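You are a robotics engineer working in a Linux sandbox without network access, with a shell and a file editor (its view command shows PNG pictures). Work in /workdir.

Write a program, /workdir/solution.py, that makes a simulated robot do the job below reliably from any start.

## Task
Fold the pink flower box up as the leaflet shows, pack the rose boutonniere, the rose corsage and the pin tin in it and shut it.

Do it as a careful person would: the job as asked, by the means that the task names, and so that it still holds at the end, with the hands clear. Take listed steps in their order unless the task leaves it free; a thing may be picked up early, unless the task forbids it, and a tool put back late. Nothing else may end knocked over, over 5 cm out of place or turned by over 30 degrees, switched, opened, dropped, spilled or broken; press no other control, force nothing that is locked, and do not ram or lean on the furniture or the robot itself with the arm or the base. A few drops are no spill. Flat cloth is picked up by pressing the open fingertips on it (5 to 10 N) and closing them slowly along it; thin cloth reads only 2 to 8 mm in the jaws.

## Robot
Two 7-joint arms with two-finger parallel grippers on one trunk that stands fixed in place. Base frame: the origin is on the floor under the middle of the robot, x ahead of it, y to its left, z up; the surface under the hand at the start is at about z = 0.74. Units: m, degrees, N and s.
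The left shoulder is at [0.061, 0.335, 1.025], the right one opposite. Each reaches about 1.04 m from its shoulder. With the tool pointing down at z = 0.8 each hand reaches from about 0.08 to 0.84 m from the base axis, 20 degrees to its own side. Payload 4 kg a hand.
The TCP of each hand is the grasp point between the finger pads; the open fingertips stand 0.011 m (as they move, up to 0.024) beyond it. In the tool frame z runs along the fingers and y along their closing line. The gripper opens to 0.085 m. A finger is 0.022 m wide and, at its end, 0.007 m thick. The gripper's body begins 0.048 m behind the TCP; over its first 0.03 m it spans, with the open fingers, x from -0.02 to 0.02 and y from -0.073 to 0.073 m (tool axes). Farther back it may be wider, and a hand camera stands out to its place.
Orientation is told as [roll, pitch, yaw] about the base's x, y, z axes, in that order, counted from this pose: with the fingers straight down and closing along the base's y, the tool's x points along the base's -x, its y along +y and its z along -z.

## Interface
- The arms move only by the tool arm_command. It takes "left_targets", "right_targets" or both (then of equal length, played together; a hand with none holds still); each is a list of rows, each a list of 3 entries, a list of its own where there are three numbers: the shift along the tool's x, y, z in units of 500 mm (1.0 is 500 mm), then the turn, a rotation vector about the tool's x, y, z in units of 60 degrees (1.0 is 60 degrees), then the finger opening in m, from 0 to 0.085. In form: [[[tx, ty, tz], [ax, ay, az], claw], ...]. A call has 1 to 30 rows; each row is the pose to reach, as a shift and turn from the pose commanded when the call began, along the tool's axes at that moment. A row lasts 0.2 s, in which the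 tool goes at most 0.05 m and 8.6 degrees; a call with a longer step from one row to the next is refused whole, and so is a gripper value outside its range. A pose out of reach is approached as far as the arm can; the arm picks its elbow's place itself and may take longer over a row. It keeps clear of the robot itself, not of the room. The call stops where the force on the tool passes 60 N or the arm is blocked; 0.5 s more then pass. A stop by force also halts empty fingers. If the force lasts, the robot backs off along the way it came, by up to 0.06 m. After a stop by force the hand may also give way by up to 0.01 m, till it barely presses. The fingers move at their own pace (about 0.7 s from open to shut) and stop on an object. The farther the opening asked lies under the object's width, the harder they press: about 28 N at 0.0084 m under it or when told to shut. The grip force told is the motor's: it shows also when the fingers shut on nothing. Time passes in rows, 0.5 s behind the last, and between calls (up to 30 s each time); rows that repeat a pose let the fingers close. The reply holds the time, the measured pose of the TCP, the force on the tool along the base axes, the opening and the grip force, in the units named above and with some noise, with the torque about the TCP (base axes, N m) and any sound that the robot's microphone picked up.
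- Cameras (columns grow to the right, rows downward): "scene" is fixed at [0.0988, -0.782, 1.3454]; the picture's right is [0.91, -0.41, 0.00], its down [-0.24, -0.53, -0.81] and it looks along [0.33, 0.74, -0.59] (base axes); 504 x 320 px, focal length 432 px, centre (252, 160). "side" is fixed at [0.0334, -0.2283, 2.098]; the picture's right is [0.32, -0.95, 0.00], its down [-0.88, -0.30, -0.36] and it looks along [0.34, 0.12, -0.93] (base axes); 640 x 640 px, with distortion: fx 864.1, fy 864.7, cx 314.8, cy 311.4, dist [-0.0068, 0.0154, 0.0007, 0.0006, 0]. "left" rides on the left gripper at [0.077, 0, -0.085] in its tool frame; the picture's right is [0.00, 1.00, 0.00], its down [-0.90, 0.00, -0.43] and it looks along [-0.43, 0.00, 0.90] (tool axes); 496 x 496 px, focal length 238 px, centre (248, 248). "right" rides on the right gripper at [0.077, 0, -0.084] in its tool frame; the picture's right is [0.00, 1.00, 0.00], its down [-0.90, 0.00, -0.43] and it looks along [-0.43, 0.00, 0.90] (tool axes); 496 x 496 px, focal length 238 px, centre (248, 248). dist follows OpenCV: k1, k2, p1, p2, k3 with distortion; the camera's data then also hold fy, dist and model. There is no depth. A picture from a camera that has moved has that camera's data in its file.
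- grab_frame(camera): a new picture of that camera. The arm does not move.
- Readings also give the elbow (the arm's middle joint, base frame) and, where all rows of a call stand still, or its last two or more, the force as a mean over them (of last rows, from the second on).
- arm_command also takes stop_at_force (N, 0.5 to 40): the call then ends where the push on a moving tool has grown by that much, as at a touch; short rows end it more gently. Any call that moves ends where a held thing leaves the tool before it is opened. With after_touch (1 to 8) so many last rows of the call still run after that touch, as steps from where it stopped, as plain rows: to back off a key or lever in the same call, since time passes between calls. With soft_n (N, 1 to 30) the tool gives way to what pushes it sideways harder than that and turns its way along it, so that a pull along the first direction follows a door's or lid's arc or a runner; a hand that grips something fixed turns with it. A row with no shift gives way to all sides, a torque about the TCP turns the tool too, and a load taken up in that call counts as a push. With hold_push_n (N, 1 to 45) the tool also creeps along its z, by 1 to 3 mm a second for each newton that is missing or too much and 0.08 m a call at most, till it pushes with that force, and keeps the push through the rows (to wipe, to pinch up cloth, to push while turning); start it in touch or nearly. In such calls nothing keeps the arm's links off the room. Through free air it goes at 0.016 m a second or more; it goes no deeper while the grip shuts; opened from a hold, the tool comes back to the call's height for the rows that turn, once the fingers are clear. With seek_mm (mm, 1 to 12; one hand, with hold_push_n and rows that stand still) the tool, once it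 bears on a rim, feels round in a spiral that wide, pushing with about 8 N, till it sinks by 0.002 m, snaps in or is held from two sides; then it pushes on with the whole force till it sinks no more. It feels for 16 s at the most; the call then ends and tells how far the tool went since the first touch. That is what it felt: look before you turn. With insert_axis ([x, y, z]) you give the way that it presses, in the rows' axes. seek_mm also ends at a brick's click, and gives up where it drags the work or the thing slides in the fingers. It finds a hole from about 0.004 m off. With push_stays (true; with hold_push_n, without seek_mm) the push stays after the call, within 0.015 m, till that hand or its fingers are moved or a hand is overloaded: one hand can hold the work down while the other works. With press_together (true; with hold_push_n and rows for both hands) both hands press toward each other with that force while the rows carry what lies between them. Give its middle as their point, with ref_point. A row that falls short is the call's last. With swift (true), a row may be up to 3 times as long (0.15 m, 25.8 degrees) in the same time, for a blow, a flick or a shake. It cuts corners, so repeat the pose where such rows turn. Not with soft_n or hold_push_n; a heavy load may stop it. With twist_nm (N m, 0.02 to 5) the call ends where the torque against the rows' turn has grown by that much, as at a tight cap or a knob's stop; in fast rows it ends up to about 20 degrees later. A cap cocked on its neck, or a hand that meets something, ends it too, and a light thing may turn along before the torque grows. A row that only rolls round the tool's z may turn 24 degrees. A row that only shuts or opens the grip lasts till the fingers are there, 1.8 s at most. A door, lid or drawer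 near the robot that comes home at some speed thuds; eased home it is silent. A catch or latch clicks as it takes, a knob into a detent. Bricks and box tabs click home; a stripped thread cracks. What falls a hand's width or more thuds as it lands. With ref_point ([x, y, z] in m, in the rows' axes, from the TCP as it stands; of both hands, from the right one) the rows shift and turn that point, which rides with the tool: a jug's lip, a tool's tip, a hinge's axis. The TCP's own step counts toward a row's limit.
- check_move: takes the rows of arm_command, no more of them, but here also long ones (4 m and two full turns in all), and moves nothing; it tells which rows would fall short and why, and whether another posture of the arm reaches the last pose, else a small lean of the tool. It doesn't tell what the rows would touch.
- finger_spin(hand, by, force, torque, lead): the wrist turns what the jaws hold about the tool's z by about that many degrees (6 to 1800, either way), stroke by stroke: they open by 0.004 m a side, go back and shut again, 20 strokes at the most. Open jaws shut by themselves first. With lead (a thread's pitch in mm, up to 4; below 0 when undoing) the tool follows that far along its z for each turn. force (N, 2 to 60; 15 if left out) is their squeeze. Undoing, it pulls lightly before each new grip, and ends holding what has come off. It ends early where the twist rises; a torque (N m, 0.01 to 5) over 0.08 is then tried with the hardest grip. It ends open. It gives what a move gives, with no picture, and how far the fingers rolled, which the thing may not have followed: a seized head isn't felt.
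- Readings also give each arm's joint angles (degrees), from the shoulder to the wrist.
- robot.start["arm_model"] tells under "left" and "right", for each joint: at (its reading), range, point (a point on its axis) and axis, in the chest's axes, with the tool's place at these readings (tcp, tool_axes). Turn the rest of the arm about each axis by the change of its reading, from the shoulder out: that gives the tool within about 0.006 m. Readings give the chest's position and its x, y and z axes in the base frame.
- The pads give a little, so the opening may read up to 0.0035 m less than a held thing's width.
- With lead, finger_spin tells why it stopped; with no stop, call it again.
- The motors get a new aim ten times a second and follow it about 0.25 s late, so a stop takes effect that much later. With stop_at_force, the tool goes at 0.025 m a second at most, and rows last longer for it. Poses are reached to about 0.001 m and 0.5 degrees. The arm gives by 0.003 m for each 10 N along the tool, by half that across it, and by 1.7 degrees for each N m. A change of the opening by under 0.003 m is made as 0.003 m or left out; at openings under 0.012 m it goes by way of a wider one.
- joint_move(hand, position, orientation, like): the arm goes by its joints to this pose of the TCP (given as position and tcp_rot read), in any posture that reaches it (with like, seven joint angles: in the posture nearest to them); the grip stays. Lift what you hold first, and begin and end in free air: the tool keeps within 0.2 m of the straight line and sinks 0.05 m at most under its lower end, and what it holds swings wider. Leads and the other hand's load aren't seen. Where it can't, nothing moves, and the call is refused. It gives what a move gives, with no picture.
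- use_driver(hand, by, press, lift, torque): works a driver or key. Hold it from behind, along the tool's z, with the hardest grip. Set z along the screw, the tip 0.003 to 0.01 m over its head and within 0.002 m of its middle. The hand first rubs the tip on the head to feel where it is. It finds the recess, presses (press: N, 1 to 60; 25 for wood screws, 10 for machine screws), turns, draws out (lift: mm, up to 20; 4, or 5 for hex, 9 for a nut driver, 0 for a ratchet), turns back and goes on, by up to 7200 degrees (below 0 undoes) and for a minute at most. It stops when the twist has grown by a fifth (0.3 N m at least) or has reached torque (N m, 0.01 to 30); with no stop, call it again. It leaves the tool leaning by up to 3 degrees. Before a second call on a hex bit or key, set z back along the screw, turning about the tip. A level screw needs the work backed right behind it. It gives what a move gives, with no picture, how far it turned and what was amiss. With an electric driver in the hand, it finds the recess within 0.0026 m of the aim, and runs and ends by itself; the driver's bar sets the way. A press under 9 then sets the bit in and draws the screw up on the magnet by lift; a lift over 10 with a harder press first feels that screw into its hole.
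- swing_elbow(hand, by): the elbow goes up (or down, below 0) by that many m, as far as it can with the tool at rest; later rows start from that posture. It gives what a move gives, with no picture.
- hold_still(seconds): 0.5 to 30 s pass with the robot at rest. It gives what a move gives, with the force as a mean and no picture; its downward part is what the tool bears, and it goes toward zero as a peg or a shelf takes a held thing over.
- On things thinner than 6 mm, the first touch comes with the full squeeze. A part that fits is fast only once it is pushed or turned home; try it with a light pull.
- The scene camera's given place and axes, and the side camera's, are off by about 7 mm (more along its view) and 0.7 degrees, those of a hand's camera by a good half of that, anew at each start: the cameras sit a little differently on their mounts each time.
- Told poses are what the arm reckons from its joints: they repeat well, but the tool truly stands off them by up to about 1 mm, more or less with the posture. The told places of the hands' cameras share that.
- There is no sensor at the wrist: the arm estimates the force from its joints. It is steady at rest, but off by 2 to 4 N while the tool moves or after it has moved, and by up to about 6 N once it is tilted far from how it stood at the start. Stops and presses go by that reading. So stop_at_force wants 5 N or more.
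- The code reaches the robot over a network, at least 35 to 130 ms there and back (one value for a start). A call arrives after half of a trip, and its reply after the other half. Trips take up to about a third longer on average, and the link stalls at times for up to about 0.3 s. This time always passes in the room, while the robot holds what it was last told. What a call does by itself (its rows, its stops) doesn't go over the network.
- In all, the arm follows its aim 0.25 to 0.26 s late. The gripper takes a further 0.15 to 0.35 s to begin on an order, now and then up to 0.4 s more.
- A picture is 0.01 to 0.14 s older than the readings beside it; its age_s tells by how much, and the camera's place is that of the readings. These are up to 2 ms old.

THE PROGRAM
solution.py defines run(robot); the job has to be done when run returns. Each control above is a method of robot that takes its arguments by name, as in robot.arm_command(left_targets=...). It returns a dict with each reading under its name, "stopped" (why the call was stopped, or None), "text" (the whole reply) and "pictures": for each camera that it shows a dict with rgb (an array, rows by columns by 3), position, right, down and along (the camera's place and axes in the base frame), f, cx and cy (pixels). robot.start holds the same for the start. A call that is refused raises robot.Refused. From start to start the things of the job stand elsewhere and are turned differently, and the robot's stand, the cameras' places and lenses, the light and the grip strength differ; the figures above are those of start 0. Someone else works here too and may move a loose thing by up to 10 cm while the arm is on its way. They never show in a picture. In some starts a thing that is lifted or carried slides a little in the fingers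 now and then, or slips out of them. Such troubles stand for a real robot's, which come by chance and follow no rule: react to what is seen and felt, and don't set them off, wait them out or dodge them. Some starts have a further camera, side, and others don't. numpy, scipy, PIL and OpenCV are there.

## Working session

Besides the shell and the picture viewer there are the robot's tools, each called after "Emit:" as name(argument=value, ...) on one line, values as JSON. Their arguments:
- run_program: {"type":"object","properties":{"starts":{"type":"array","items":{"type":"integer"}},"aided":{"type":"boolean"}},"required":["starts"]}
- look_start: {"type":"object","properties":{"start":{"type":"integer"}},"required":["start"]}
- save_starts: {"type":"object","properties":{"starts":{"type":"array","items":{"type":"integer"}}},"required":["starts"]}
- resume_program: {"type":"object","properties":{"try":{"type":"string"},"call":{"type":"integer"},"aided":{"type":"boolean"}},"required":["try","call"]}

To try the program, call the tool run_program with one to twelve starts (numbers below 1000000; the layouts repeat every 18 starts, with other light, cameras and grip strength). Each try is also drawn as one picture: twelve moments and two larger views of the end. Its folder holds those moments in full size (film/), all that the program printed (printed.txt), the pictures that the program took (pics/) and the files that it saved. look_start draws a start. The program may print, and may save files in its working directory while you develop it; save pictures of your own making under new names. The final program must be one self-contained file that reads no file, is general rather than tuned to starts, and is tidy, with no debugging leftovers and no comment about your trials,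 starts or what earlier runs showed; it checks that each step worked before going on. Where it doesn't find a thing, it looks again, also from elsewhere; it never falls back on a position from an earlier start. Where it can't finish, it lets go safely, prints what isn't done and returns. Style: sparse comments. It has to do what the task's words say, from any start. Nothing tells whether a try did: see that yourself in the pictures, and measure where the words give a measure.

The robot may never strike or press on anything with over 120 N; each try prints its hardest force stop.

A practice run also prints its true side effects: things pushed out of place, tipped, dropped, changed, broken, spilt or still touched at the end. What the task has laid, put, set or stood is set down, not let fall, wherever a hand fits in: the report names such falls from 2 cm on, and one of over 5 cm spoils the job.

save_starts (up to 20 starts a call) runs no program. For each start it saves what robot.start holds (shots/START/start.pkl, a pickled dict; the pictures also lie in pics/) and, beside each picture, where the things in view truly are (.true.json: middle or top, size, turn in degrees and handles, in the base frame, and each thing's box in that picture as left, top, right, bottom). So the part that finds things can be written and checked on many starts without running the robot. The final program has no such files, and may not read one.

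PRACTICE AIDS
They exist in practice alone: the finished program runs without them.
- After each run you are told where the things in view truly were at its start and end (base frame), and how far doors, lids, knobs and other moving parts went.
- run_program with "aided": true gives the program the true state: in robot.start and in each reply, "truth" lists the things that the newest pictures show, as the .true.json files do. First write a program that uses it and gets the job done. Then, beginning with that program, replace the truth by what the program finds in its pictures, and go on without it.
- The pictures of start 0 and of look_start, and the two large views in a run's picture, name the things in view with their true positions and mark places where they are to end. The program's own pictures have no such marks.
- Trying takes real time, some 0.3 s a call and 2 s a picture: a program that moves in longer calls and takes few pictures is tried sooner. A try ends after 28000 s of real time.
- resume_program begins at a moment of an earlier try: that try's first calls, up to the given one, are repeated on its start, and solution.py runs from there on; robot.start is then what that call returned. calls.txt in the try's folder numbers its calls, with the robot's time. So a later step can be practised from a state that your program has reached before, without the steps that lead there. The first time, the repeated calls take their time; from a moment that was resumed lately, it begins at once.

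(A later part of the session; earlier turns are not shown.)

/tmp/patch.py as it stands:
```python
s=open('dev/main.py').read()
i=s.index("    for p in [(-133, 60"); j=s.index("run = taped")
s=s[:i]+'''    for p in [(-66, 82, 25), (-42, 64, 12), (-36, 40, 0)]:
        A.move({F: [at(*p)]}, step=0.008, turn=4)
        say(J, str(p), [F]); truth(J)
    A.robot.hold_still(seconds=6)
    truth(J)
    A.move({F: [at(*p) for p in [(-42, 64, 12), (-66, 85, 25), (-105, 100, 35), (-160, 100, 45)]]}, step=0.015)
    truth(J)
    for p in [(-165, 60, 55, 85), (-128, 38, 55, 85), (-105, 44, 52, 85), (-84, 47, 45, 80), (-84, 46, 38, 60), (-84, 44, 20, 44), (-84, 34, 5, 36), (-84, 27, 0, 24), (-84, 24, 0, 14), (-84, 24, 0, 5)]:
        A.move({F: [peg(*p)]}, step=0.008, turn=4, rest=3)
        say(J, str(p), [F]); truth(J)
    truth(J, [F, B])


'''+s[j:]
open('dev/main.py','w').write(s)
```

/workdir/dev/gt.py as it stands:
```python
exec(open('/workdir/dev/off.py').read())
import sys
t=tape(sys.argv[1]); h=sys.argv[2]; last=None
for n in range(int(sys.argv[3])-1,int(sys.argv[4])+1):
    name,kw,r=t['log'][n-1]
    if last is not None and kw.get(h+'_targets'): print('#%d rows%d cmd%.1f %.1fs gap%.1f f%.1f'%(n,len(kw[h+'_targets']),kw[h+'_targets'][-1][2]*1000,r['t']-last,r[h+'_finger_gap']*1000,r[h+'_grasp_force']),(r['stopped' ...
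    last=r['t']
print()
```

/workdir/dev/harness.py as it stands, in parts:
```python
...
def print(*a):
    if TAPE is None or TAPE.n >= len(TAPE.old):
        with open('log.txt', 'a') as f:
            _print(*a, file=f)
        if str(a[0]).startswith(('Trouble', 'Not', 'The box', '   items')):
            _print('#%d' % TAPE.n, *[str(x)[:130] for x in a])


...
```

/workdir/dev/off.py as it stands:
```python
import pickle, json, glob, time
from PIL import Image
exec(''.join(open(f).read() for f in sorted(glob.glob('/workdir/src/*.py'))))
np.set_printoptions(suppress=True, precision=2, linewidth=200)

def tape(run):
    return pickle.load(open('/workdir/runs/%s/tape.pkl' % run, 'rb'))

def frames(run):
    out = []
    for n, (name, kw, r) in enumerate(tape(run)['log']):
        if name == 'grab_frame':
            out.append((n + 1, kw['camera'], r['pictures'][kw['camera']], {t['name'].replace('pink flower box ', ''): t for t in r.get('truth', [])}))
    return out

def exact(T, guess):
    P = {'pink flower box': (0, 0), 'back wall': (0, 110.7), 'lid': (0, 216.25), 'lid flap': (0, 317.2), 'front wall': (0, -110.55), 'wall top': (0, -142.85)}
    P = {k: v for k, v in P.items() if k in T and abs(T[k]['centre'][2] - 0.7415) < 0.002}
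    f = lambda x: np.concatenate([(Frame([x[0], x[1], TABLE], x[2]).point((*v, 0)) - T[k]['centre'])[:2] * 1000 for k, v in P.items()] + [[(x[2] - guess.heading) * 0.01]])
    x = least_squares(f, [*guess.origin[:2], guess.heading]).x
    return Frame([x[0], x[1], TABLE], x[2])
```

```bash
cd /workdir; cat src/40_fold.py
```

```text
TRIES = 4


class Job(Bench):
    def steps(self):
        steps = [("finding the blank", self.find_blank), ("laying the blank within reach", self.lay_blank)]
        steps += [("folding a side up", partial(self.fold_side, s)) for s in (-1, 1)]
        steps += [("folding an ear in", partial(self.fold_ear, s, e)) for e in (-1, 1) for s in (1, -1)]
        steps += [("raising the front wall", self.raise_front), ("locking the front wall", self.lock_front)]
        steps += [("creasing the back wall", self.tip_tray)]
        steps += [("folding a lid wing", partial(self.fold_wing, s)) for s in (-1, 1)]
        steps += [("folding the lid flap", self.fold_flap), ("standing the box on its floor", self.lower_tray)]
        steps += [("packing the " + item.name, partial(self.pack, item)) for item in ITEMS]
        return steps + [("shutting the lid", self.shut)]

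    def attempt(self, name, step):
        self.coming = None
        for self.tried in range(TRIES):
            try:
                if self.tried:
                    self.withdraw()
                    if any(self.arms.twisted(hand) for hand in HANDS):
                        self.survey(go=self.arms.swing)
                    if self.ground:
                        self.find_box()
                step()
                return True
            except (Trouble, self.arms.robot.Refused) as trouble:
                print("Trouble in %s: %s" % (name, trouble))
        return False

    def find_blank(self):
        """Finds the blank, and from its outline how the hands' cameras sit on their mounts."""
        A = self.arms
        self.box = None
        for hand in HANDS:
            A.lift(hand, HIGH)
        views = self.survey(LOOKOUTS[1], A.swing) + self.find_box()
        x, y, _ = self.box.point((0, 70, 0))
        for hand in HANDS:
            home, side = A.cmd[hand], A.chain[hand].side
            A.travel(hand, np.array([min(x, 0.58) - 0.04, side * max(side * y, -0.05), TABLE + 0.24]), aim([sin(10), 0, -cos(10)], AHEAD))
            views.append(self.look(hand))
            A.travel(hand, *home)
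        for hand in HANDS:
            self.ready(hand)
        views += self.look_both()
        self.box, _, found = fit_box(views, self.box, {}, mounts=self.mounts)
        if found < 0.9:
            raise Trouble("the pictures of the blank don't agree")
        self.ground = Ground(views, self.box)

    def lay_blank(self):
        """Slides the blank, caught between fingertips in two of its notches, to where the hands can work on it."""
        A, F, B = self.arms, self.front, self.back

        def notch(hand, box, z):
            return self.finger(F, (93, -152, z), box=box) if hand == F else box.pose((-119, 148, z), -UP, AHEAD)

        def cage(box, z):
            return {hand: [notch(hand, box, z)] for hand in HANDS}

        def drawn(hand, way):
            """The fingertips rest on the table, but for where they pass onto it over its edge."""
            x = np.array([notch(hand, box, 0)[0][0] for box in way]) - self.ground.edge
            climbs = (x > -0.03) & (x < 0) & (np.gradient(x) > 0)
            return [notch(hand, box, 0.7 if climb else -2) for box, climb in zip(way, climbs)]

        def plan():
            return plan_slide(self.ground, self.box, [A.chain[F].shoulder, A.chain[B].shoulder])

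        for _ in range(3):
            if not plan():
                return
            for hand in HANDS:
                p, R, _ = notch(hand, self.box, 200)
                A.travel(hand, A.chain[hand].within(p, R), R)
            A.move(cage(self.box, 90), rest=1)
            self.locate(self.look_both())
            way = [self.box] * 3 + plan()
            A.move(cage(self.box, 30))
            A.move(cage(self.box, 1), rest=1, stop_at_force=9)
            A.move({hand: drawn(hand, way) for hand in HANDS}, rest=1)
            self.box = way[-1]
            A.move(cage(self.box, 60))
            self.ready(F)
            self.ready(B)
            self.locate(self.look_both())

    def fold_panel(self, hand, name, width, lift_at, bend_at, angle):
        """Lifts a flat panel by friction on its edge, gets under it and bends it far enough for the crease to set."""
        A, e = self.arms, self.end(hand)
        out, hinge = np.array([*PANELS[name][1], 0.0]), PANELS[name][2]

        def at(d, z, place, lean=0.0):
            tip = out * (d + FINGER) + UP * z
            if out[0]:
                return self.finger(hand, tip + ALONG * place, lean)
            return self.box.pose(tip, [0, -e * sin(lean), -cos(lean)], AHEAD)

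        def bent(a, clear=0.0):
            r = 0.7 * width
            return at(hinge + 2 + r * cos(a) + 1.5 * sin(a) + clear, 1.5 + r * sin(a) - 1.5 * cos(a), bend_at, 20)

        self.land(hand, lambda z: at(hinge + width + 5, z, lift_at + e * max(0, z - 40) / 2))
        if self.tip(hand)[2] < -2.5 and self.push_edge(hand, -out, 6, 13) and self.tip(hand) @ out > hinge + width + FINGER:
            self.nudge(hand, out * 6)  # that was the table's edge
            self.nudge(hand, -UP * (self.tip(hand, True)[2] + 1))
        if self.push_edge(hand, -out, 14, 13):
            real, cmd = self.tip(hand), self.tip(hand, True)
            give, hinge = (real - cmd) @ out, min(real @ out - FINGER - width, hinge - 1)
            low = min(cmd[2], real[2]) - 11 * np.linalg.norm(A.cmd[hand][1][:2, 2])
            A.move({hand: [at(hinge + (width - give) * cos(a) + 1.5 * sin(a), low + (width - 0.7 * give) * sin(a), lift_at) for a in range(5, 56, 5)]})
            A.move({hand: [at(hinge + width - 5, 42, lift_at), at(hinge + width + 14, 30, bend_at, 20)]}, step=0.015)
        A.move({hand: [at(hinge + width + 10, 6, bend_at, 20)]}, step=0.015)
        A.move({hand: [at(hinge + 5 + width * cos(a), max(6, width * sin(a) - 17), bend_at, 20) for a in range(25, 86, 5)]})
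        A.move({hand: [bent(a) for a in np.linspace(95, angle, 6)]}, step=0.008, turn=4)
        A.robot.hold_still(seconds=7)
        A.move({hand: [bent((angle + 90) / 2), bent(90), bent(80, 22)]}, step=0.01)

    def fold_side(self, s):
        """Folds a side so far that it stands quite upright afterward; its ears bend outward meanwhile."""
        self.hold(self.back, 5, (-6 * s, 0, 30))
        self.fold_panel(self.front, ("side", s), WALL, 0, -45, 167)
        self.confirm(self.front, {("side", s): 92, ("ear", s, -1): -40, ("ear", s, 1): -40}, {("side", s): 30})

    def fold_ear(self, s, e):
        A, hand = self.arms, self.front if e < 0 else self.back
        self.hold(other(hand), -5 * e, (0, 0, 18))

        def at(a, r, face, out=0.0):
            x = HALF_X + 3 - r * sin(a) + (1.5 + out) * cos(a) + FINGER * face
            y = EAR_Y + r * cos(a) + (1.5 + out) * sin(a) + 11 * cos(20)
            return self.finger(hand, np.array([s * x, e * y, 27]), 20)

        way = [at(a, 40, 1) for a in range(0, 91, 10)] + [at(a, r, -1) for a, r in zip(np.linspace(100, 145, 6), np.linspace(30, 47, 6))]
        A.move({hand: [self.finger(hand, np.array([s * 143, e * 96, z]), 20) for z in (120, 27)]})
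        A.move({hand: way}, step=0.008)
        A.robot.hold_still(seconds=6)
        A.move({hand: [at(125, 49, -1), at(105, 50, -1), at(85, 50, -1, 12)]}, step=0.012)
        self.confirm(hand, {("ear", s, e): 83}, {("ear", s, e): -30})

    def raise_front(self):
        """Creases the front wall and its two inner panels by sweeping them over the box's floor."""
        A, F, at = self.arms, self.front, self.lengthwise
        self.hold(self.back, 35, (0, 4, 25))
        self.angles = {"front": 0, "inner": 0, **self.angles}
        self.land(F, lambda z: at(-207, z))
        if self.push_edge(F, ALONG, 10, 13):
            real, cmd = self.tip(F), self.tip(F, True)
            reach = -HALF_Y - cmd[1] - FINGER
            A.move({F: [at(-HALF_Y - (reach - a / 4) * cos(a), min(cmd[2], real[2]) + reach * sin(a)) for a in (3, 6, 10, 15, 20, 24, 28)]}, rest=10)
            A.move({F: [at(-198, 36), at(-214, 25), at(-211, 2)]}, step=0.01, rest=2)
            self.tare(F)
            self.push_edge(F, ALONG, 6, 20)
            A.move({F: [at(-192, 20), at(-174, 43)]}, step=0.008, rest=10)
            A.move({F: [at(-216, 30, 10)]}, step=0.01)
        A.move({F: [at(-216, 4, 10)]}, step=0.01, rest=1)
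        for point in (-203, 4, 10), (-194, 20, 18), (-178, 41, 25), (-154, 61, 25), (-126, 78, 28), (-97, 86, 35), (-68, 82, 25), (-49, 63, 10):
            A.move({F: [at(*point)]}, step=0.008, turn=4)
        A.robot.hold_still(seconds=5)
        A.move({F: [at(-68, 85, 25), at(-105, 100, 35), at(-160, 100, 45)]}, step=0.015)
        self.confirm(F, {"front": 42, "top": 46, "inner": 15}, {"front": 10, "top": 10, "inner": 0})

    def lock_front(self):
        """Rolls the inner wall down over the ears with the open jaws and pinches its tabs into their slots."""
        A, F = self.arms, self.front
        self.hold(self.back, 35, (0, 4, 25))
        A.clicks = 0
        A.move({F: [self.lengthwise(-160, 180, 20), self.lengthwise(-170, 130, 45)]})
        try:
            for way in ([(-170, 50, 60, 40)], [(-150, 42, 60, 40), (-84, 45, 60, 40)], [(-84, 40, 48, 40), (-84, 36, 37, 40), (-84, 32, 28, 40), (-84, 27, 17, 40)],
                        [(-84, 20, 8, 36)], [(-84, 12, 0, 30)], [(-84, 10, 0, 21)], [(-84, 11, 0, 12)], [(-84, 12, 0, 0)]):
                A.move({F: [self.astride(*point) for point in way]}, step=0.008, turn=4, rest=3)
            for lean in (4, 8):
                if A.gap(F) > 0.012:
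                    A.move({F: [self.astride(-87, 13, lean, 0), self.astride(-84, 12, 0, 0)]}, step=0.002, turn=2, rest=3)
            A.move({F: [self.astride(-84, 12, 0, 12), self.astride(-88, 12, 0, 30)]}, step=0.008, rest=3)
        except Trouble:
            A.grip(F, 0.06)
            raise
        self.rise(F, 90)
        A.grip(F, 0)
        A.move({F: [self.finger(F, (0, -78, z)) for z in (90, 66)]}, rest=2)
        self.tare(F)
        self.nudge(F, (0, 0, -6))
        for newtons in (12, 22):
            if A.clicks < 2:
                self.bear(F, (0, 0, newtons))
        if A.clicks < 2 and not (self.force(F)[2] > 15 and self.tip(F)[2] < 63):
            raise Trouble("the tabs haven't gone home")
        square = dict.fromkeys(["front", ("side", -1), ("side", 1), ("ear", -1, -1), ("ear", 1, -1)], 90)
        self.confirm(F, {**square, "top": 80, "inner": 100}, {"front": 45, "top": 46, "inner": 35})

    def tip_tray(self):
        """Creases the back wall by tipping the tray over onto the lid; it stays tipped, and the lid lies flat."""
        if self.angles.get("tipped"):
            return
        A, F = self.arms, self.front
        self.coming = {"back": 38, "tipped": True}
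        self.hold(self.back, 255, (0, 4, 28))

        def arc(a, out=0):
            r, z = 2 * HALF_Y - 1.5 + out, 48.5
            return self.lead(F, HALF_Y - r * cos(a) + z * sin(a), 1.5 + r * sin(a) + z * cos(a), max(0, 35 - a / 2))

        A.move({F: [self.lead(F, -95, 90, 35), arc(0, 10)]}, rest=1)
        A.move({F: [arc(0)]}, step=0.004, rest=2)
        A.move({F: [arc(a) for a in np.arange(3, 91, 3)]})
        A.robot.hold_still(seconds=6)
        A.move({F: [arc(a) for a in range(85, 44, -5)] + [arc(42, 25)]})
        self.confirm(F, self.coming, {"back": 12})

    def fold_wing(self, s):
        hand = self.front if s < 0 else self.back
        e = self.end(hand)
        self.hold(other(hand), 232.5 - 22.5 * e, (-6 * s, 0, 30))
        self.fold_panel(hand, ("wing", s), WING, 232.5 - 17.5 * e, 232.5 + 22.5 * e, 156)
        self.confirm(hand, {("wing", s): 90}, {("wing", s): 30})

    def fold_flap(self):
        self.hold(self.front, 210, (0, -6, 30))
        self.fold_panel(self.back, "flap", FLAP, 0, 0, 116)
        self.confirm(self.back, {"flap": 64}, {"flap": 0})

    def lower_tray(self):
        """Takes the lid up by its flap, so that the tray comes down on its floor again."""
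        if not self.angles["tipped"]:
            return
        A, B = self.arms, self.back
        self.coming = {"tipped": False}
        self.hands_off()
        self.locate(self.survey())

        def flap(turn, gap, r=24):
            y, z, a = FLAP_Y - HALF_Y + r * cos(64), r * sin(64), 64 + turn
            return self.box.pose((0, HALF_Y + y * cos(turn) - z * sin(turn), 1.5 + y * sin(turn) + z * cos(turn)), [0, -cos(a), -sin(a)], AHEAD, gap)

        A.travel(B, *flap(0, 0, 130)[:2])
        A.grip(B, 0.03)
        A.move({B: [flap(0, 0.03)]}, step=0.015)
        try:
            A.grip(B, 0)
            A.move({B: [flap(turn, 0) for turn in np.linspace(2.5, 50, 20)]}, rest=1)
        finally:
            A.grip(B, 0.03)
        A.move({B: [flap(50, 0.03, 100)]})
        box, angles, found = self.fit(self.survey(), self.box, {**self.angles, **self.coming})
        if found < 0.6:
            raise Trouble("the tray doesn't stand on its floor")
        self.box, self.angles = box, angles

    def nearest(self, views, item, place):
        """The item's sighting next to a place, or None; after a mishap it may have tumbled."""
        for look in item.looks if self.tried else item.looks[:1]:
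            found = [seen for view in views for seen in spot_items(view, self.box, self.angles, item, look) if seen.spot[0] > self.ground.edge + 0.01]
            if found:
                return min(found, key=lambda seen: np.linalg.norm(seen.spot - place))
        return None

    def find_item(self, item):
        for lookout in LOOKOUTS:
            views = self.survey(lookout)
            self.locate(views)
            seen = self.nearest(views, item, self.box.origin)
            if seen:
                return seen
        raise Trouble("the %s isn't to be seen" % item.name)

    def in_tray(self, spot):
        return np.abs(self.box.local(spot)).max() < HALF_X

    def obstacles(self):
        """Points on the standing parts of the box and on what is packed."""
        points = [FLOOR[::5, ::5][self.packed[::5, ::5] > 0]]
        for corners in slabs(self.angles).values():
            face = corners[len(corners) // 2:]
            rim = np.vstack([np.linspace(a, b, int(np.linalg.norm(b - a) / 8) + 2) for a, b in zip(face, np.roll(face, 1, 0))])
            points += [rim + (face.mean(0) - rim) * k for k in (0, 0.3, 0.6)]
        points = np.vstack(points)
        return self.box.point(points[points[:, 2] > 10])

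    def grasp(self, hand, item, seen):
        """The best pose for gripping an item: in reach, clear of the box, and as upright as may be."""
        chain, points, spot, options = self.arms.chain[hand], self.obstacles(), seen.spot, []
        height = (spot[2] - TABLE) * 1000 - (CARD if self.in_tray(spot) else 0)
        for turn in range(item.turn, 360, 30 if item.round else 180):
            camera = rot(UP, turn) @ (self.box.M[:, 0] if item.round else seen.axis)
            cramped = max(0, 30 - self.ground.room(spot + 0.09 * camera))
            for lean, toward in [(0, 0)] + [(lean, toward) for lean in range(6, 31, 6) for toward in range(0, 360, 45)]:
                R = aim(rot(UP, toward) @ camera * sin(lean) - UP * cos(lean), camera)
                low = max(item.grip_at, 1 + (item.width / 2 + FINGER) * abs(R[2, 1]) + 11 * abs(R[2, 0]))
                p = spot + R[:, 2] * ((height - low) / cos(lean) / 1000 - tip_length(item.width / 1000))
                faults = 3 * max(0, 5 - clearance(p, R, item.approach, points)) + 5000 * abs(chain.strain(p, R)) + cramped / 2
                roll = abs(chain.roll(p, R))
                options.append((faults + roll / 30 + max(0, roll - 150) + lean / 3 + 40 * abs(R[2, 1]), p, R))
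        return min(options, key=lambda option: option[0])[1:]

    def close_on(self, hand, item):
        for gap in item.closings:
            self.arms.grip(hand, gap / 1000)
            if self.arms.squeeze(hand) > 4:
                return True
        return False

    def look_into_tray(self, hand, item):
        R = aim(-UP, self.arms.cmd[hand][1][:, 0])
        self.arms.travel(hand, self.arms.chain[hand].within(self.box.origin - 0.06 * R[:, 0] + 0.15 * UP, R), R)
        return newly_covered(self.look(hand), self.box, item, self.packed)

    def come_near(self, item):
        """Brings a hand over an item, which after a mishap may lie in the tray; gives the hand and what it sees."""
        A = self.arms
        marks = self.look_into_tray(self.front, item) if self.tried else None
        if marks is not None:
            return self.front, sighting(item, self.box.point(FLOOR[marks > 0]))
        seen = self.find_item(item)
        hand = HANDS[int(seen.spot[1] < 0)]
        p, R = self.grasp(hand, item, seen)
        A.travel(hand, A.chain[hand].within(p - 0.22 * R[:, 2], R), R)
        for _ in range(5):
            A.travel(hand, A.chain[hand].within(p - 0.11 * R[:, 2] - 0.03 * R[:, 0], R), R)
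            aimed, seen = (p, R), self.nearest([self.look(hand)], item, seen.spot)
            if not seen:
                break
            p, R = self.grasp(hand, item, seen)
            if np.linalg.norm(p - aimed[0]) < 0.015 and R[:, 0] @ aimed[1][:, 0] > cos(35) or item.from_tail and seen.length < STANDING:
                return hand, seen
        raise Trouble("the %s isn't where it was" % item.name)

    def lay_down(self, hand, spot):
        """Tips a flower that stands on its head over: toward the tray's middle or, on the table, away from the near edge."""
        A, foot = self.arms, np.array([spot[0], spot[1], TABLE])
        way = unit(self.box.origin - foot + 0.005 * AHEAD) if self.in_tray(spot) else AHEAD
        R = min((aim(-UP, np.cross(way, UP) * s) for s in (-1, 1)), key=lambda R: abs(A.chain[hand].roll(foot, R)))
        A.travel(hand, foot - 0.02 * way + 0.13 * UP, R)
        A.move({hand: [(foot + d * way + 0.059 * UP, R, 0) for d in (-0.02, 0.015)]}, touch=True, stop_at_force=6)
        self.rise(hand, 150)

    def pick(self, item):
        A = self.arms
        hand, seen = self.come_near(item)
        if item.from_tail and seen.length < STANDING:
            self.lay_down(hand, seen.spot)
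            hand, seen = self.come_near(item)
        p, R = self.grasp(hand, item, seen)
        A.claw[hand] = item.approach / 1000
        A.travel(hand, A.chain[hand].within(p - 0.11 * R[:, 2], R), R)
        A.move({hand: [(A.chain[hand].within(p - 0.07 * R[:, 2], R), R, A.claw[hand])]})
        A.move({hand: [(p, R, A.claw[hand])]}, rest=1, stop_at_force=9)
        if not self.close_on(hand, item):
            A.grip(hand, item.approach / 1000)
            raise Trouble("the %s isn't rightly in the jaws" % item.name)
        A.carrier, self.tilted = hand, np.linalg.norm(R[2, :2])

    def pack(self, item):
        A = self.arms
        if not A.carries():
            A.carrier = None
            marks = self.look_into_tray(self.front, item) if self.tried == TRIES - 1 else None
            if marks is not None:
                print("The %s stays in the tray as it fell." % item.name)
                self.packed |= marks
                return self.rise(self.front, 215)
            self.pick(item)
        hand, chain = A.carrier, A.chain[A.carrier]
        x, y, _ = FLOOR[self.packed > 0].T
        row = min([item.row] + [each.row for each in ITEMS], key=lambda row: np.sum((abs(x) < 30) & (abs(y - row) < 15)) // 300)

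        def over(z):
            poses = [self.box.pose((0, row, z), -UP, rot(UP, item.turn + turn) @ AHEAD, item.width / 1000)[:2] for turn in (0, 180)]
            return (*min(poses, key=lambda pose: abs(chain.roll(*pose))), A.claw[hand])

        height, low = 90 if self.tip(hand)[1] < 70 else 215, CARD + item.grip_at + 1.5 + 30 * self.tilted
        self.rise(hand, 40)
        self.rise(hand, height)
        if self.tip(hand)[0] > 120:  # round the leaflet
            self.nudge(hand, (120 - self.tip(hand)[0], 0, 0), step=0.03)
        A.travel(hand, *over(height)[:2])
        A.move({hand: [over(90)]}, rest=1)
        self.locate([self.look(other(hand))])
        A.move({hand: [over(80), over(60)]})
        A.move({hand: [over(low)]}, rest=1, touch=True, stop_at_force=7)
        if not A.carries():
            raise Trouble("the %s has slipped out" % item.name)
        if self.tip(hand)[2] > low + 15:
            raise Trouble("the %s has met something on its way down" % item.name)
        A.grip(hand, (item.width + 10) / 1000)
        A.carrier = None
        self.rise(hand, 110)
        marks = self.look_into_tray(hand, item)
        if marks is None:
            raise Trouble("the %s isn't in the tray" % item.name)
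        self.rise(hand, 215)
        self.packed |= marks

    def shut(self):
        """One hand folds the lid over while the other stops the box, tucks the flap in and presses the lid down."""
        A, F, B = self.arms, self.front, self.back
        self.coming = {"back": 80, "lid": 60}
        self.locate(self.survey())
        self.ready(F)
        self.ready(B)

        def on_lid(wall, slope, r, lean, clear=0.0):
            y, z, off = HALF_Y + (LID_Y - HALF_Y) * cos(wall), 1.5 + (LID_Y - HALF_Y) * sin(wall), 1.5 + clear
            return self.lead(B, y + r * cos(slope) + off * sin(slope), z + r * sin(slope) - off * cos(slope), lean)

        A.move({B: [self.lead(B, 300, 200, 30), self.lead(B, 290, 125, 58), on_lid(39, 39, 120, 58, 14)]})
        A.move({F: [self.lead(F, *point) for point in ((-150, 130, 40), (-120, 48, 40), (-95, 48, 40), (-84, 48, 40))]}, step=0.02, rest=2)
        A.move({B: [on_lid(*point) for point in ((55, 58, 110, 55), (68, 76, 60, 50), (80, 92, 38, 50), (88, 112, 36, 45), (89, 130, 36, 35),
                                                 (89, 140, 38, 25), (89, 150, 44, 18), (89, 158, 50, 12))]}, step=0.008, turn=4, rest=1, stop_at_force=15)
        A.move({F: [self.lead(F, y, z, 20) for y, z in ((-125, 60), (-125, 125), (-100, 120))]}, step=0.015)
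        for y, z in (-80, 106), (-56, 94):
            A.move({F: [self.lead(F, y, z, 20)]}, step=0.006, rest=1)
        A.move({F: [self.lead(F, y, z, 20) for y, z in np.linspace((-56, 94), (-68, 71), 10)],
                B: [on_lid(89, slope, 50, 12) for slope in np.linspace(158, 172, 10)]}, rest=2)
        A.move({F: [self.lead(F, *point) for point in ((-90, 74, 20), (-90, 120, 10), (-60, 120, 3))]}, step=0.012, rest=1)
        self.tare(F)
        A.move({F: [self.lead(F, -60, 63, 3)]}, step=0.006, rest=2)
        down = self.tip(F)[2] < 65 and self.force(F)[2] < 8
        if down:
            self.nudge(F, (0, 0, -4))
            A.robot.hold_still(seconds=10)
        self.rise(F, 200)
        self.rise(B, 200)
        views = self.survey()
        box, angles, found = self.fit(views, self.box, {**self.angles, "back": 88, "lid": 91, "flap": 89})
        card, seen = sum(view.shows_out(box, angles, {"back": 86, "lid": 75, "flap": 50}) for view in views)
        if not down or found < 0.6 or card >= 0.3 * seen:
            raise Trouble("the lid hasn't stayed shut")

    def let_go(self):
        A = self.arms
        try:
            if self.arms.carrier:
                p, R = A.cmd[self.arms.carrier]
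                A.move({self.arms.carrier: [(np.array([p[0], p[1], TABLE + 0.026]), R, A.claw[self.arms.carrier])]}, touch=True, stop_at_force=7)
                A.grip(self.arms.carrier, min(OPEN, A.gap(self.arms.carrier) + 0.012))
            self.withdraw()
        except (Trouble, A.robot.Refused) as trouble:
            print("Trouble in letting go:", trouble)


def run(robot):
    job = Job(robot)
    steps = job.steps()
    for n, (name, step) in enumerate(steps):
        if not job.attempt(name, step):
            job.let_go()
            print("Not done: " + ", ".join(dict.fromkeys(name for name, _ in steps[n:])))
            return
    print("The box is folded, packed and shut.")
```

```bash
cd /workdir; ls runs | tail -12; for s in 3 13; do echo == $s; cat runs/068_start$s/log.txt | tail -30 | cut -c1-220; done; cat old/patch_close.py; cat dev/harness.py; cat build.sh
```

```text
066_start2
066_start3
066_start4
067_start13
067_start3
067_start9
068_start0
068_start13
068_start14
068_start15
068_start17
068_start3
== 3
  #377 fit1 1.00 [ 0.452 -0.057] 88.7 back=40 w-=97 w+=95 flap=64 | T bw=40 fw=90 iw=98 lbe=86 lfe=90 ls=89 rbe=85 rfe=90 rs=89 wt=82 | off [ 0.6 -0.1] 0.3 t0
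  #383 tray 1667 [0. 2.] -1 l74 | T (array([18.,  2., 16.]), -1.0, 3)
   items bout [18.  2. 16.] t3 cors [ 93. 403.  15.] t0 in [  18. -314.   10.] t0
#384 t=699 packing the rose corsage
  #389 fit2 0.96 [ 0.452 -0.058] 88.7 back=40 w-=96 w+=95 flap=64 | T bw=40 fw=90 iw=98 lbe=86 lfe=90 llw=92 lf=64 rfe=90 rlw=91 wt=82 | off [0.6 0.6] 0.3 t0
  #389 spot left [0.555 0.341] 131 l51 | T ([0.554, 0.343, 0.755], -42.0, 0)
  #392 spot left [0.555 0.343] 134 l50 | T ([0.554, 0.343, 0.755], -42.0, 0)
  #401 fit1 0.92 [ 0.453 -0.059] 88.7 back=38 w-=90 w+=90 flap=64 | T bw=40 fw=90 iw=98 lbe=86 lfe=90 ls=89 rbe=85 rfe=90 rs=89 wt=82 | off [0.2 2.2] 0.3 t0
  #407 tray 3466 [ -2. -36.] 180 l87 | T (array([  1., -37.,  18.]), -177.0, 0)
   items bout [18.  2. 16.] t3 cors [  1. -37.  18.] t0 in [  18. -314.   10.] t0
#408 t=738 packing the pin tin
  #413 fit2 0.95 [ 0.452 -0.058] 88.7 back=40 w-=96 w+=95 flap=64 | T bw=40 fw=90 iw=98 lbe=86 lfe=90 llw=92 lf=64 rfe=90 rlw=91 wt=82 | off [0.5 0.6] 0.3 t0
  #413 spot right [ 0.463 -0.373] 87 l52 | T ([0.463, -0.372, 0.75], -98.0, 0)
  #416 spot right [ 0.461 -0.372] 108 l53 | T ([0.463, -0.372, 0.75], -98.0, 0)
Trouble in packing the pin tin: the pin tin isn't rightly in the jaws
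  #428 fit2 0.96 [ 0.453 -0.058] 88.7 back=40 w-=96 w+=95 flap=64 | T bw=40 fw=90 iw=98 lbe=86 lfe=90 llw=92 lf=64 rfe=90 rlw=91 wt=82 | off [0.4 0.6] 0.3 t0
  #430 tray False | T (array([  75., -268.,   10.]), -95.0, 0)
  #434 fit2 0.95 [ 0.453 -0.057] 88.7 back=40 w-=96 w+=95 flap=64 | T bw=40 fw=90 iw=98 lbe=86 lfe=90 llw=92 lf=64 rfe=90 rlw=91 wt=82 | off [0.5 0.5] 0.3 t0
  #434 spot right [ 0.522 -0.327] 96 l53 | T ([0.521, -0.327, 0.75], -95.0, 0)
  #437 spot right [ 0.52  -0.325] 100 l52 | T ([0.521, -0.327, 0.75], -95.0, 0)
  #446 fit1 0.99 [ 0.453 -0.058] 88.8 back=40 w-=96 w+=95 flap=64 | T bw=40 fw=90 iw=98 lbe=86 llw=92 ls=89 rbe=85 rlw=91 rs=89 wt=82 | off [0.2 0.7] 0.2 t0
  #452 tray 2151 [ 2. 51.] 179 l52 | T (array([-1., 50., 13.]), 55.0, 0)
   items bout [17.  2. 16.] t3 cors [  0. -38.  18.] t0 in [-1. 50. 13.] t0
#453 t=810 shutting the lid
  #459 fit2 0.95 [ 0.452 -0.057] 88.7 back=40 w-=96 w+=95 flap=64 | T bw=40 fw=90 iw=98 lbe=86 lfe=90 llw=92 lf=64 rfe=90 rlw=91 wt=82 | off [0.7 0.5] 0.3 t0
  #479 fit2 0.83 [ 0.45 -0.06] 89.0 back=88 w-=90 w+=90 flap=89 lid=91 | T bw=88 fw=90 iw=97 lbe=90 lfe=90 lf=88 rbe=90 rfe=90 wt=82 | off [2.7 0. ] -0.0 t0
  #479 out 0/1863 | T bw=88 fw=90 iw=97 lbe=90 lfe=90 lf=88 rbe=90 rfe=90 wt=82 | off [2.7 0. ] -0.0 t0
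  #479 out 0/17 | T bw=88 fw=90 iw=97 lbe=90 lfe=90 lf=88 rbe=90 rfe=90 wt=82 | off [2.7 0. ] -0.0 t0
   items bout [17. -1. 16.] t3 cors [  1. -41.  18.] t0 in [-0. 47. 13.] t0
The box is folded, packed and shut.
== 13
  #366 tray False | T (array([  81., -338.,   13.]), -29.0, 3)
  #370 fit2 0.93 [ 0.432 -0.064] 97.3 back=39 w-=95 w+=-13 flap=64 | T bw=39 fw=90 iw=97 lbe=86 lfe=90 llw=91 lf=64 rbe=86 rlw=93 wt=82 | off [-0.3  1.3] -0.3 t0
  #370 spot right [ 0.541 -0.382] -30 l66 | T ([0.556, -0.389, 0.753], -29.0, 3)
  #373 spot right [ 0.54  -0.381] 151 l37 [ 0.569 -0.397] 59 l28 | T ([0.556, -0.389, 0.753], -29.0, 3)
  #384 stopped in row 6 (right hand): the held thing left the tool; the commanded pose is now the measured one
  #390 fit1 0.89 [ 0.432 -0.063] 97.4 back=39 w-=95 w+=10 flap=64 | T bw=39 fw=90 iw=97 lbe=86 lfe=90 ls=90 rbe=86 rfe=90 rs=89 wt=82 | off [-0.3  0.4] -0.4 t0
  #396 tray 1950 [1. 1.] 6 l75 | T (array([19.,  1., 16.]), 8.0, 3)
   items bout [19.  1. 16.] t3 cors [ 79. 408.  15.] t0 in [-175. -296.   10.] t0
#397 t=692 packing the rose corsage
  #402 fit2 0.95 [ 0.432 -0.064] 97.3 back=39 w-=95 w+=-793 flap=64 | T bw=39 fw=90 iw=97 lbe=86 lfe=90 llw=91 lf=64 rbe=86 rlw=93 wt=82 | off [-0.3  1.4] -0.3 t0
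  #402 spot left [0.46  0.349] 83 l52 | T ([0.459, 0.35, 0.755], -93.0, 0)
  #405 spot left [0.46  0.351] 84 l51 | T ([0.459, 0.35, 0.755], -93.0, 0)
  #414 fit1 0.83 [ 0.434 -0.065] 97.6 back=39 w-=95 w+=90 flap=64 | T bw=39 fw=90 iw=97 lbe=86 lfe=90 ls=90 rbe=86 rfe=90 rs=89 wt=82 | off [-2.1  2.8] -0.6 t0
  #420 tray 3374 [  0. -36.] -174 l84 | T (array([ -0., -37.,  18.]), -169.0, 0)
   items bout [19.  1. 16.] t3 cors [ -0. -37.  18.] t0 in [-175. -296.   10.] t0
#421 t=728 packing the pin tin
  #426 fit2 0.93 [ 0.433 -0.064] 97.3 back=39 w-=95 w+=-754 flap=64 | T bw=39 fw=90 iw=97 lbe=86 lfe=90 llw=91 lf=64 rbe=86 rlw=93 wt=82 | off [-0.4  1.5] -0.3 t0
  #430 fit2 0.83 [ 0.433 -0.065] 97.5 back=39 w-=95 w+=90 flap=64 | T bw=39 fw=90 iw=97 lbe=86 lfe=90 llw=91 lf=64 rbe=86 rlw=93 wt=82 | off [-1.2  2. ] -0.5 t0
  #430 spot right [ 0.294 -0.381] 93 l56 | T ([0.297, -0.38, 0.75], 111.0, 0)
  #433 spot right [ 0.294 -0.38 ] 105 l52 | T ([0.297, -0.38, 0.75], 111.0, 0)
  #442 fit1 0.78 [ 0.433 -0.062] 97.4 back=40 w-=95 w+=90 flap=64 | T bw=39 fw=90 iw=97 lbe=86 llw=91 ls=90 rbe=86 rlw=93 rs=89 wt=82 | off [-0.8 -0.5] -0.4 t0
  #448 tray 2157 [ 1. 51.] -171 l52 | T (array([ 0., 51., 13.]), -129.0, 0)
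   items bout [18.  1. 16.] t3 cors [ -1. -36.  18.] t0 in [ 0. 51. 13.] t0
#449 t=767 shutting the lid
  #454 fit2 0.93 [ 0.431 -0.064] 97.3 back=39 w-=97 w+=-85 flap=67 | T bw=39 fw=90 iw=97 lbe=86 lfe=90 llw=91 lf=64 rbe=86 rlw=93 wt=82 | off [0.8 1. ] -0.3 t0
  #474 fit2 0.81 [ 0.43  -0.067] 97.6 back=89 w-=90 w+=90 flap=89 lid=91 | T bw=88 fw=90 iw=97 lbe=90 lfe=90 lid=92 lf=88 rbe=90 rfe=90 wt=83 | off [2.9 0.8] 0.4 t0
  #474 out 0/1773 | T bw=88 fw=90 iw=97 lbe=90 lfe=90 lid=92 lf=88 rbe=90 rfe=90 wt=83 | off [2.9 0.8] 0.4 t0
  #474 out 0/0 | T bw=88 fw=90 iw=97 lbe=90 lfe=90 lid=92 lf=88 rbe=90 rfe=90 wt=83 | off [2.9 0.8] 0.4 t0
   items bout [21. -2. 16.] t3 cors [  2. -40.  18.] t0 in [ 2. 48. 13.] t0
The box is folded, packed and shut.


def exp(job):
    A = job.arms
    for hand in HANDS:
        A.lift(hand, HIGH)
    job.survey(LOOKOUTS[1], A.swing)
    item, hand, rng = ITEMS[1], 'left', np.random.default_rng(1)
    for seq in [(44,), (44,), (44,), (57, 44), (57, 44), (57, 44), (53, 44), (53, 44), (53, 44), (57, 45.5), (57, 45.5), (57, 42.5), (57, 42.5)]:
        t = TAPE.T[item.name]
        yaw = t['yaw'] - 4 + rng.uniform(-4, 4)
        axis = np.array([cos(yaw), sin(yaw), 0])
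        spot = np.array([*t['centre'][:2], TABLE]) + np.r_[rng.uniform(-0.002, 0.002, 2), 0]
        R = min((aim(-UP, rot(UP, 90) @ axis * e) for e in (1, -1)), key=lambda R: abs(A.chain[hand].roll(spot, R)))
        p = spot + UP * (item.grip_at / 1000 + tip_length(item.width / 1000))
        A.grip(hand, 0.072)
        A.travel(hand, p + 0.06 * UP, R)
        A.move({hand: [(p, R, A.claw[hand])]}, step=0.015, rest=1)
        n = TAPE.n
        for c in seq:
            A.grip(hand, c / 1000)
        A.shift(hand, 0.015 * UP, rest=1)
        g = ['%.1f/%.1f%s' % (r[hand + '_finger_gap'] * 1000, r[hand + '_grasp_force'], '!' * bool(r['stopped'])) for _, _, r in TAPE.log[n + len(seq) - 1:]]
        job.look(hand)
        with open('exp.txt', 'a') as f:
            _print(seq, *g, 'up' if TAPE.T[item.name]['centre'][2] > 0.76 else 'DOWN', end=' | ', file=f)
        A.shift(hand, -0.0145 * UP, step=0.008, rest=1)
        A.grip(hand, 0.072)
        A.shift(hand, 0.05 * UP)
        job.look(hand)


Job.steps = lambda self: [('exp', lambda: exp(self))]


import pickle, os


class Tape:
    def __init__(self, robot, resume):
        self.robot, self.log, self.old, self.n = robot, [], [], 0
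        self.Refused = robot.Refused
        self.start = robot.start
        self.T = {}
        if resume:
            d = pickle.load(open('/workdir/runs/%s/tape.pkl' % resume[0], 'rb'))
            self.start, self.old = d['start'], d['log'][:resume[1]]

    def __getattr__(self, name):
        def call(**kw):
            if self.n < len(self.old):
                nm, okw, r = self.old[self.n]
                if nm != name or str(okw)[:4000] != str(kw)[:4000]:
                    if not getattr(Tape, 'warned', 0) or nm != name:
                        _print('TAPE MISMATCH at', self.n + 1, nm, name, 'of', len(self.old)); Tape.warned = 1
            else:
                try:
                    r = getattr(self.robot, name)(**kw)
                except self.Refused as e:
                    r = ('refused', str(e))
            self.n += 1
            self.log.append((name, kw, r))
            if isinstance(r, tuple):
                print('REFUSED', name, r[1][:300])
                raise self.Refused(r[1])
            if name == 'grab_frame':
                for t in r.get('truth', []):
                    self.T[t['name'].replace('pink flower box ', '')] = dict(t, call=self.n)
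            extra = [l[:170] for l in r['text'].split('\n') if not l.startswith(('stops so far', 't:', 'left_', 'right_', 'chest')) and 'joints allow' not in l and l.strip() not in ('', 'taken')]
            if extra and name != 'check_move':
                print('  #%d' % self.n, *extra)
            return r
        return call

    def save(self):
        pickle.dump({'start': self.start, 'log': self.log, 'fits': FITS}, open('tape.pkl', 'wb'))


_print = print
TAPE = None
FITS = []


def print(*a):
    if TAPE is None or TAPE.n >= len(TAPE.old):
        with open('log.txt', 'a') as f:
            _print(*a, file=f)
        if str(a[0]).startswith(('Trouble', 'Not', 'The box', '   items')):
            _print('#%d' % TAPE.n, *[str(x)[:130] for x in a])


def short(n):
    return n if n == 'lid' else ''.join(w[0] for w in n.split())


def fresh(k):
    return {n: t for n, t in TAPE.T.items() if t['call'] > TAPE.n - k}


def tell(box, k=2):
    T = fresh(k)
    b = T.get('pink flower box')
    s = ' '.join('%s=%.0f' % (short(n), t['now']) for n, t in sorted(T.items()) if abs(t.get('now', 0)) > 1.5)
    if b:
        s += ' | off %s %.1f t%s' % (np.round(box.local(b['centre'])[:2], 1), (b['yaw'] + 90 - box.heading + 90) % 180 - 90, b['tilt'])
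    return s


def say(job, tag, hands=HANDS):
    A = job.arms
    print('#%d' % TAPE.n, tag, *['%s %s F%s g%.1f' % (h[0], np.round(job.tip(h), 1), np.round(job.box.M.T @ A.force(h), 1), A.gap(h) * 1000) for h in hands])


def peek(job, *cams):
    for c in cams or ('side',):
        try:
            TAPE.grab_frame(camera=c)
        except TAPE.Refused:
            pass
    print('   #%d T' % TAPE.n, tell(job.box, len(cams) or 1))


_fit_box = fit_box


def fit_box(views, box, angles, free=(), mounts=None):
    r = _fit_box(views, box, angles, free, mounts)
    FITS.append((TAPE.n, len(views), box.origin, box.heading, angles, free, r[0].origin, r[0].heading, r[1], r[2], dict(views[0].mounts)))
    print('  #%d fit%d %.2f' % (TAPE.n, len(views), r[2]), np.round(r[0].origin[:2], 3), '%.1f' % r[0].heading,
          *['%s=%.0f' % (n if isinstance(n, str) else n[0][0] + '-+'[n[1] > 0], r[1][n]) for n in free], '| T', tell(r[0], min(2, len(views))),
          *([np.round(m, 1) for m in mounts.values()] if mounts else []))
    return r


_shows_out = View.shows_out


def shows_out(self, box, angles, rival):
    folded = cv2.dilate(self.silhouette(box, slabs(angles).values()), np.ones((7, 7), np.uint8))
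    region = (self.silhouette(box, slabs({**angles, **rival}).values()) > folded) & (self.clear > 0)
    print('  #%d out %d/%d | T' % (TAPE.n, self.pink[region].sum(), region.sum()), tell(box, 1))
    return _shows_out(self, box, angles, rival)


View.shows_out = shows_out
_spot_items = spot_items


def spot_items(view, box, angles, item, look):
    r = _spot_items(view, box, angles, item, look)
    t = TAPE.T.get(item.name)
    if r:
        print('  #%d spot' % TAPE.n, view.hand, *['%s %.0f l%.0f' % (np.round(p[:2], 3), bearing(a), l) for p, a, l, _ in r], '| T', t and (t['centre'], t['yaw'], t['tilt']))
    return r


_newly = newly_covered


def newly_covered(view, box, item, packed):
    m = _newly(view, box, item, packed)
    t = TAPE.T.get(item.name)
    s = m is not None and sighting(item, box.point(FLOOR[m > 0]))
    print('  #%d tray' % TAPE.n, s and '%d %s %.0f l%.0f' % (m.sum(), np.round(box.local(s.spot)[:2]), bearing(s.axis), s.length), '| T', t and (np.round(box.local(t['centre'])), t['yaw'], t['tilt']))
    return m


_plan_slide = plan_slide


def plan_slide(ground, box, shoulders):
    r = _plan_slide(ground, box, shoulders)
    if r:
        print('  plan', np.round(r[-1].origin[:2], 3), r[-1].heading, len(r), 'edge %.3f' % ground.edge)
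    return r


_attempt = Job.attempt


def attempt(self, name, step):
    print('#%d t=%.0f' % (TAPE.n, self.arms.last['t']), name)
    ok = _attempt(self, name, step)
    if name.startswith(('packing', 'shutting')):
        print('   items', *['%s %s t%s' % (i.name[5:9], np.round(self.box.local(TAPE.T[i.name]['centre'])), TAPE.T[i.name]['tilt']) for i in ITEMS if i.name in fresh(4)])
    if STOP and name.startswith(STOP):
        raise SystemExit
    return ok


Job.attempt = attempt
_run = run



def jump(job):
    """Rebuilds the job's state at the resumed call without replaying the steps."""
    d = pickle.load(open('/workdir/runs/%s/tape.pkl' % RESUME[0], 'rb'))
    job.find_blank()
    A, n = job.arms, RESUME[1]
    A.last = TAPE.start
    A.cmd = {h: A.pose(h) for h in HANDS}
    for name, kw, r in TAPE.old:
        if isinstance(r, tuple) or name in ('grab_frame', 'hold_still'):
            continue
        A.last = r
        if name == 'joint_move':
            A.cmd[kw['hand']] = np.array(kw['position']), from_rpy(kw['orientation'])
        for h in HANDS:
            if kw.get(h + '_targets'):
                (p, R), (t, a, A.claw[h]) = A.cmd[h], kw[h + '_targets'][-1]
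                A.cmd[h] = p + R @ t * 0.5, R @ Rot.from_rotvec(np.array(a) * math.radians(60)).as_matrix()
            if r['stopped']:
                A.cmd[h] = A.pose(h)
    TAPE.log, TAPE.n = list(TAPE.old), n
    FITS[:] = [f for f in d['fits'] if f[0] <= n]
    f = [f for f in d['fits'] if f[0] > n][0]
    job.box, job.angles = Frame(f[2], f[3]), dict(f[4])
    for k in job.angles:
        if k in ('back', 'flap') or k[0] == 'wing':
            job.angles[k] = {'back': 38, 'flap': 64}.get(k, 90)
    job.angles.pop('lid', 0)
    for h in HANDS:
        if job.tip(h)[2] < 20:
            job.holding = h, None


_steps = Job.steps


def steps(self):
    all = _steps(self)
    if JUMP:
        jump(self)
        all = all[[n.startswith(JUMP) for n, _ in all].index(True):]
    return all


Job.steps = steps


def run(robot):
    global TAPE
    np.set_printoptions(suppress=True, linewidth=200)
    TAPE = Tape(robot, RESUME)
    try:
        _run(TAPE)
    except SystemExit:
        pass
    finally:
        TAPE.save()
#!/bin/bash
# usage: [STOP=prefix] build.sh [run_dir call]   |   build.sh final
cd /workdir
if [ "$1" = final ]; then cat src/*.py > solution.py; else
if [ -n "$1" ]; then R="('$1', $2)"; else R=None; fi
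{ cat src/*.py; echo; echo "RESUME = $R"; echo "STOP = '$STOP'"; echo "JUMP = '$JUMP'"; cat dev/harness.py; cat dev/patch.py 2>/dev/null; } > solution.py
fi
python3 -c "import ast;ast.parse(open('solution.py').read())"
```

```bash
cd /workdir; for s in 3 13; do echo == $s; grep -n "t=.*packing\|Trouble\|stopped" runs/068_start$s/log.txt | tail -8 | cut -c1-150; done; python3 dev/gt.py 068_start3 right 355 382; python3 dev/gt.py 068_start3 right 417 424;  python3 dev/gt.py 068_start13 right 372 396
```

```text
== 3
59:#352 t=649 packing the rose boutonniere
66:#384 t=699 packing the rose corsage
73:#408 t=738 packing the pin tin
77:Trouble in packing the pin tin: the pin tin isn't rightly in the jaws
== 13
37:  #202 stopped in row 4 (right hand): the held thing left the tool; the commanded pose is now the measured one
60:#339 t=611 packing the rose boutonniere
63:Trouble in packing the rose boutonniere: the rose boutonniere isn't where it was
73:  #384 stopped in row 6 (right hand): the held thing left the tool; the commanded pose is now the measured one
77:#397 t=692 packing the rose corsage
84:#421 t=728 packing the pin tin
#372 rows5 cmd0.0 1.6s gap0.0 f33.5  | Traceback (most recent call last):
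  File "/workdir/dev/gt.py", line 7, in <module>
    last=r['t']
         ~^^^^^
KeyError: 't'
Traceback (most recent call last):
  File "/workdir/dev/gt.py", line 7, in <module>
    last=r['t']
         ~^^^^^
KeyError: 't'
Traceback (most recent call last):
  File "/workdir/dev/gt.py", line 7, in <module>
    last=r['t']
         ~^^^^^
KeyError: 't'
```

```bash
cd /workdir; cat > dev/gt.py <<'E'
exec(open('/workdir/dev/off.py').read())
import sys
t=tape(sys.argv[1]); h=sys.argv[2]; last=None
for n in range(int(sys.argv[3])-1,int(sys.argv[4])+1):
    name,kw,r=t['log'][n-1]
    if not isinstance(r,dict) or 't' not in r: continue
    if last is not None and kw.get(h+'_targets'): print('#%d r%d cmd%.1f %.1fs gap%.1f f%.1f'%(n,len(kw[h+'_targets']),kw[h+'_targets'][-1][2]*1000,r['t']-last,r[h+'_finger_gap']*1000,r[h+'_grasp_force']),(r['stopped'] or '')[8:17], end=' | ')
    last=r['t']
print()
E
python3 dev/gt.py 068_start3 right 358 382; python3 dev/gt.py 068_start3 right 417 424;  python3 dev/gt.py 068_start13 right 372 396; cat dev/grips.py
```

```text
#358 r5 cmd0.0 1.6s gap0.0 f29.7  | #360 r2 cmd36.0 1.7s gap35.9 f0.1  | #361 r2 cmd36.0 1.0s gap35.9 f0.0  | #362 r4 cmd36.0 3.6s gap35.9 f0.2  | #363 r6 cmd30.9 2.0s gap30.7 f0.1  | #364 r6 cmd27.7 1.8s gap28.1 f0.0  | #365 r6 cmd24.5 1.8s gap24.7 f0.1  | #366 r6 cmd21.3 1.8s gap20.8 f0.1  | #367 r6 cmd18.1 1.8s gap17.9 f0.0  | #368 r6 cmd14.9 1.8s gap14.8 f0.0  | #369 r6 cmd11.7 1.8s gap12.0 f0.0  | #370 r6 cmd8.5 2.6s gap12.0 f0.0  | #371 r6 cmd5.3 2.0s gap8.3 f11.4  | #372 r2 cmd5.3 1.2s gap8.3 f11.5  | #373 r2 cmd5.3 1.0s gap8.3 f11.7  | #374 r4 cmd5.3 1.4s gap8.3 f11.0  | #375 r10 cmd5.3 2.6s gap8.3 f11.6  | #376 r2 cmd5.3 1.0s gap8.3 f11.0  | #378 r2 cmd5.3 1.2s gap8.3 f10.9  | #379 r3 cmd5.3 3.0s gap8.3 f11.0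  | #380 r6 cmd21.5 2.2s gap21.3 f0.1  | #381 r4 cmd21.5 2.2s gap21.3 f0.1  | #382 r3 cmd21.5 1.2s gap21.3 f0.0  | 
#418 r2 cmd72.0 1.0s gap72.0 f0.0  | #419 r4 cmd72.0 3.6s gap72.0 f0.0  | #420 r6 cmd44.0 2.2s gap43.9 f0.1  | #421 r6 cmd72.0 2.3s gap72.0 f0.0  | #422 r3 cmd72.0 1.3s gap72.0 f0.1  | #423 r6 cmd72.0 1.9s gap72.0 f0.0  | 
#372 r5 cmd0.0 1.6s gap0.0 f33.5  | #374 r2 cmd36.0 1.6s gap36.0 f0.0  | #375 r2 cmd36.0 1.0s gap36.0 f0.0  | #376 r4 cmd36.0 3.5s gap36.0 f0.1  | #377 r6 cmd30.9 2.2s gap30.7 f0.0  | #378 r6 cmd27.7 1.7s gap28.0 f0.0  | #379 r6 cmd24.5 1.7s gap24.8 f0.0  | #380 r6 cmd21.3 1.8s gap20.8 f0.1  | #381 r6 cmd18.1 1.7s gap17.9 f0.0  | #382 r6 cmd14.9 1.8s gap14.7 f0.0  | #383 r6 cmd11.7 1.7s gap12.0 f0.1  | #384 r6 cmd8.5 1.6s gap18.4 f0.0 in row 6  | #385 r1 cmd8.5 0.8s gap9.1 f19.4  | #386 r2 cmd8.5 0.9s gap9.1 f18.2  | #387 r2 cmd8.5 0.9s gap9.1 f18.7  | #388 r11 cmd8.5 2.8s gap9.1 f18.5  | #389 r2 cmd8.5 0.9s gap9.1 f17.7  | #391 r2 cmd8.5 1.1s gap9.1 f18.6  | #392 r3 cmd8.5 2.9s gap9.1 f18.0  | #393 r6 cmd21.5 2.1s gap22.1 f0.0  | #394 r4 cmd21.5 1.5s gap22.1 f0.1  | #395 r3 cmd21.5 1.2s gap22.1 f0.0  | 
exec(open('/workdir/dev/off.py').read())
import sys
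for run in sys.argv[1:]:
    t=tape(run); L=open('/workdir/runs/%s/log.txt'%run).read().split('\n')
    first=min(int(l.split()[0][1:]) for l in L if l.startswith('#') and 'packing' in l)
    print('==',run)
    for h in HANDS:
        cur=[]
        for n,(name,kw,r) in enumerate(t['log'],1):
            if n<first or name!='arm_command' or not isinstance(r,dict) or not kw.get(h+'_targets'): continue
            c=kw[h+'_targets'][-1][2]*1000; f=r[h+'_grasp_force']; g=r[h+'_finger_gap']*1000
            if c>1 and (f>0.5 or cur):
                cur.append((n,c,g,f,r['stopped']))
                if f<=0.5:
                    print(h[0],'#%d'%cur[0][0],'cmd %.1f'%cur[-2][1],' '.join('%.1f/%.1f%s'%(g,f,'!' if s and 'held' in s else '') for _,_,g,f,s in cur)); cur=[]
```

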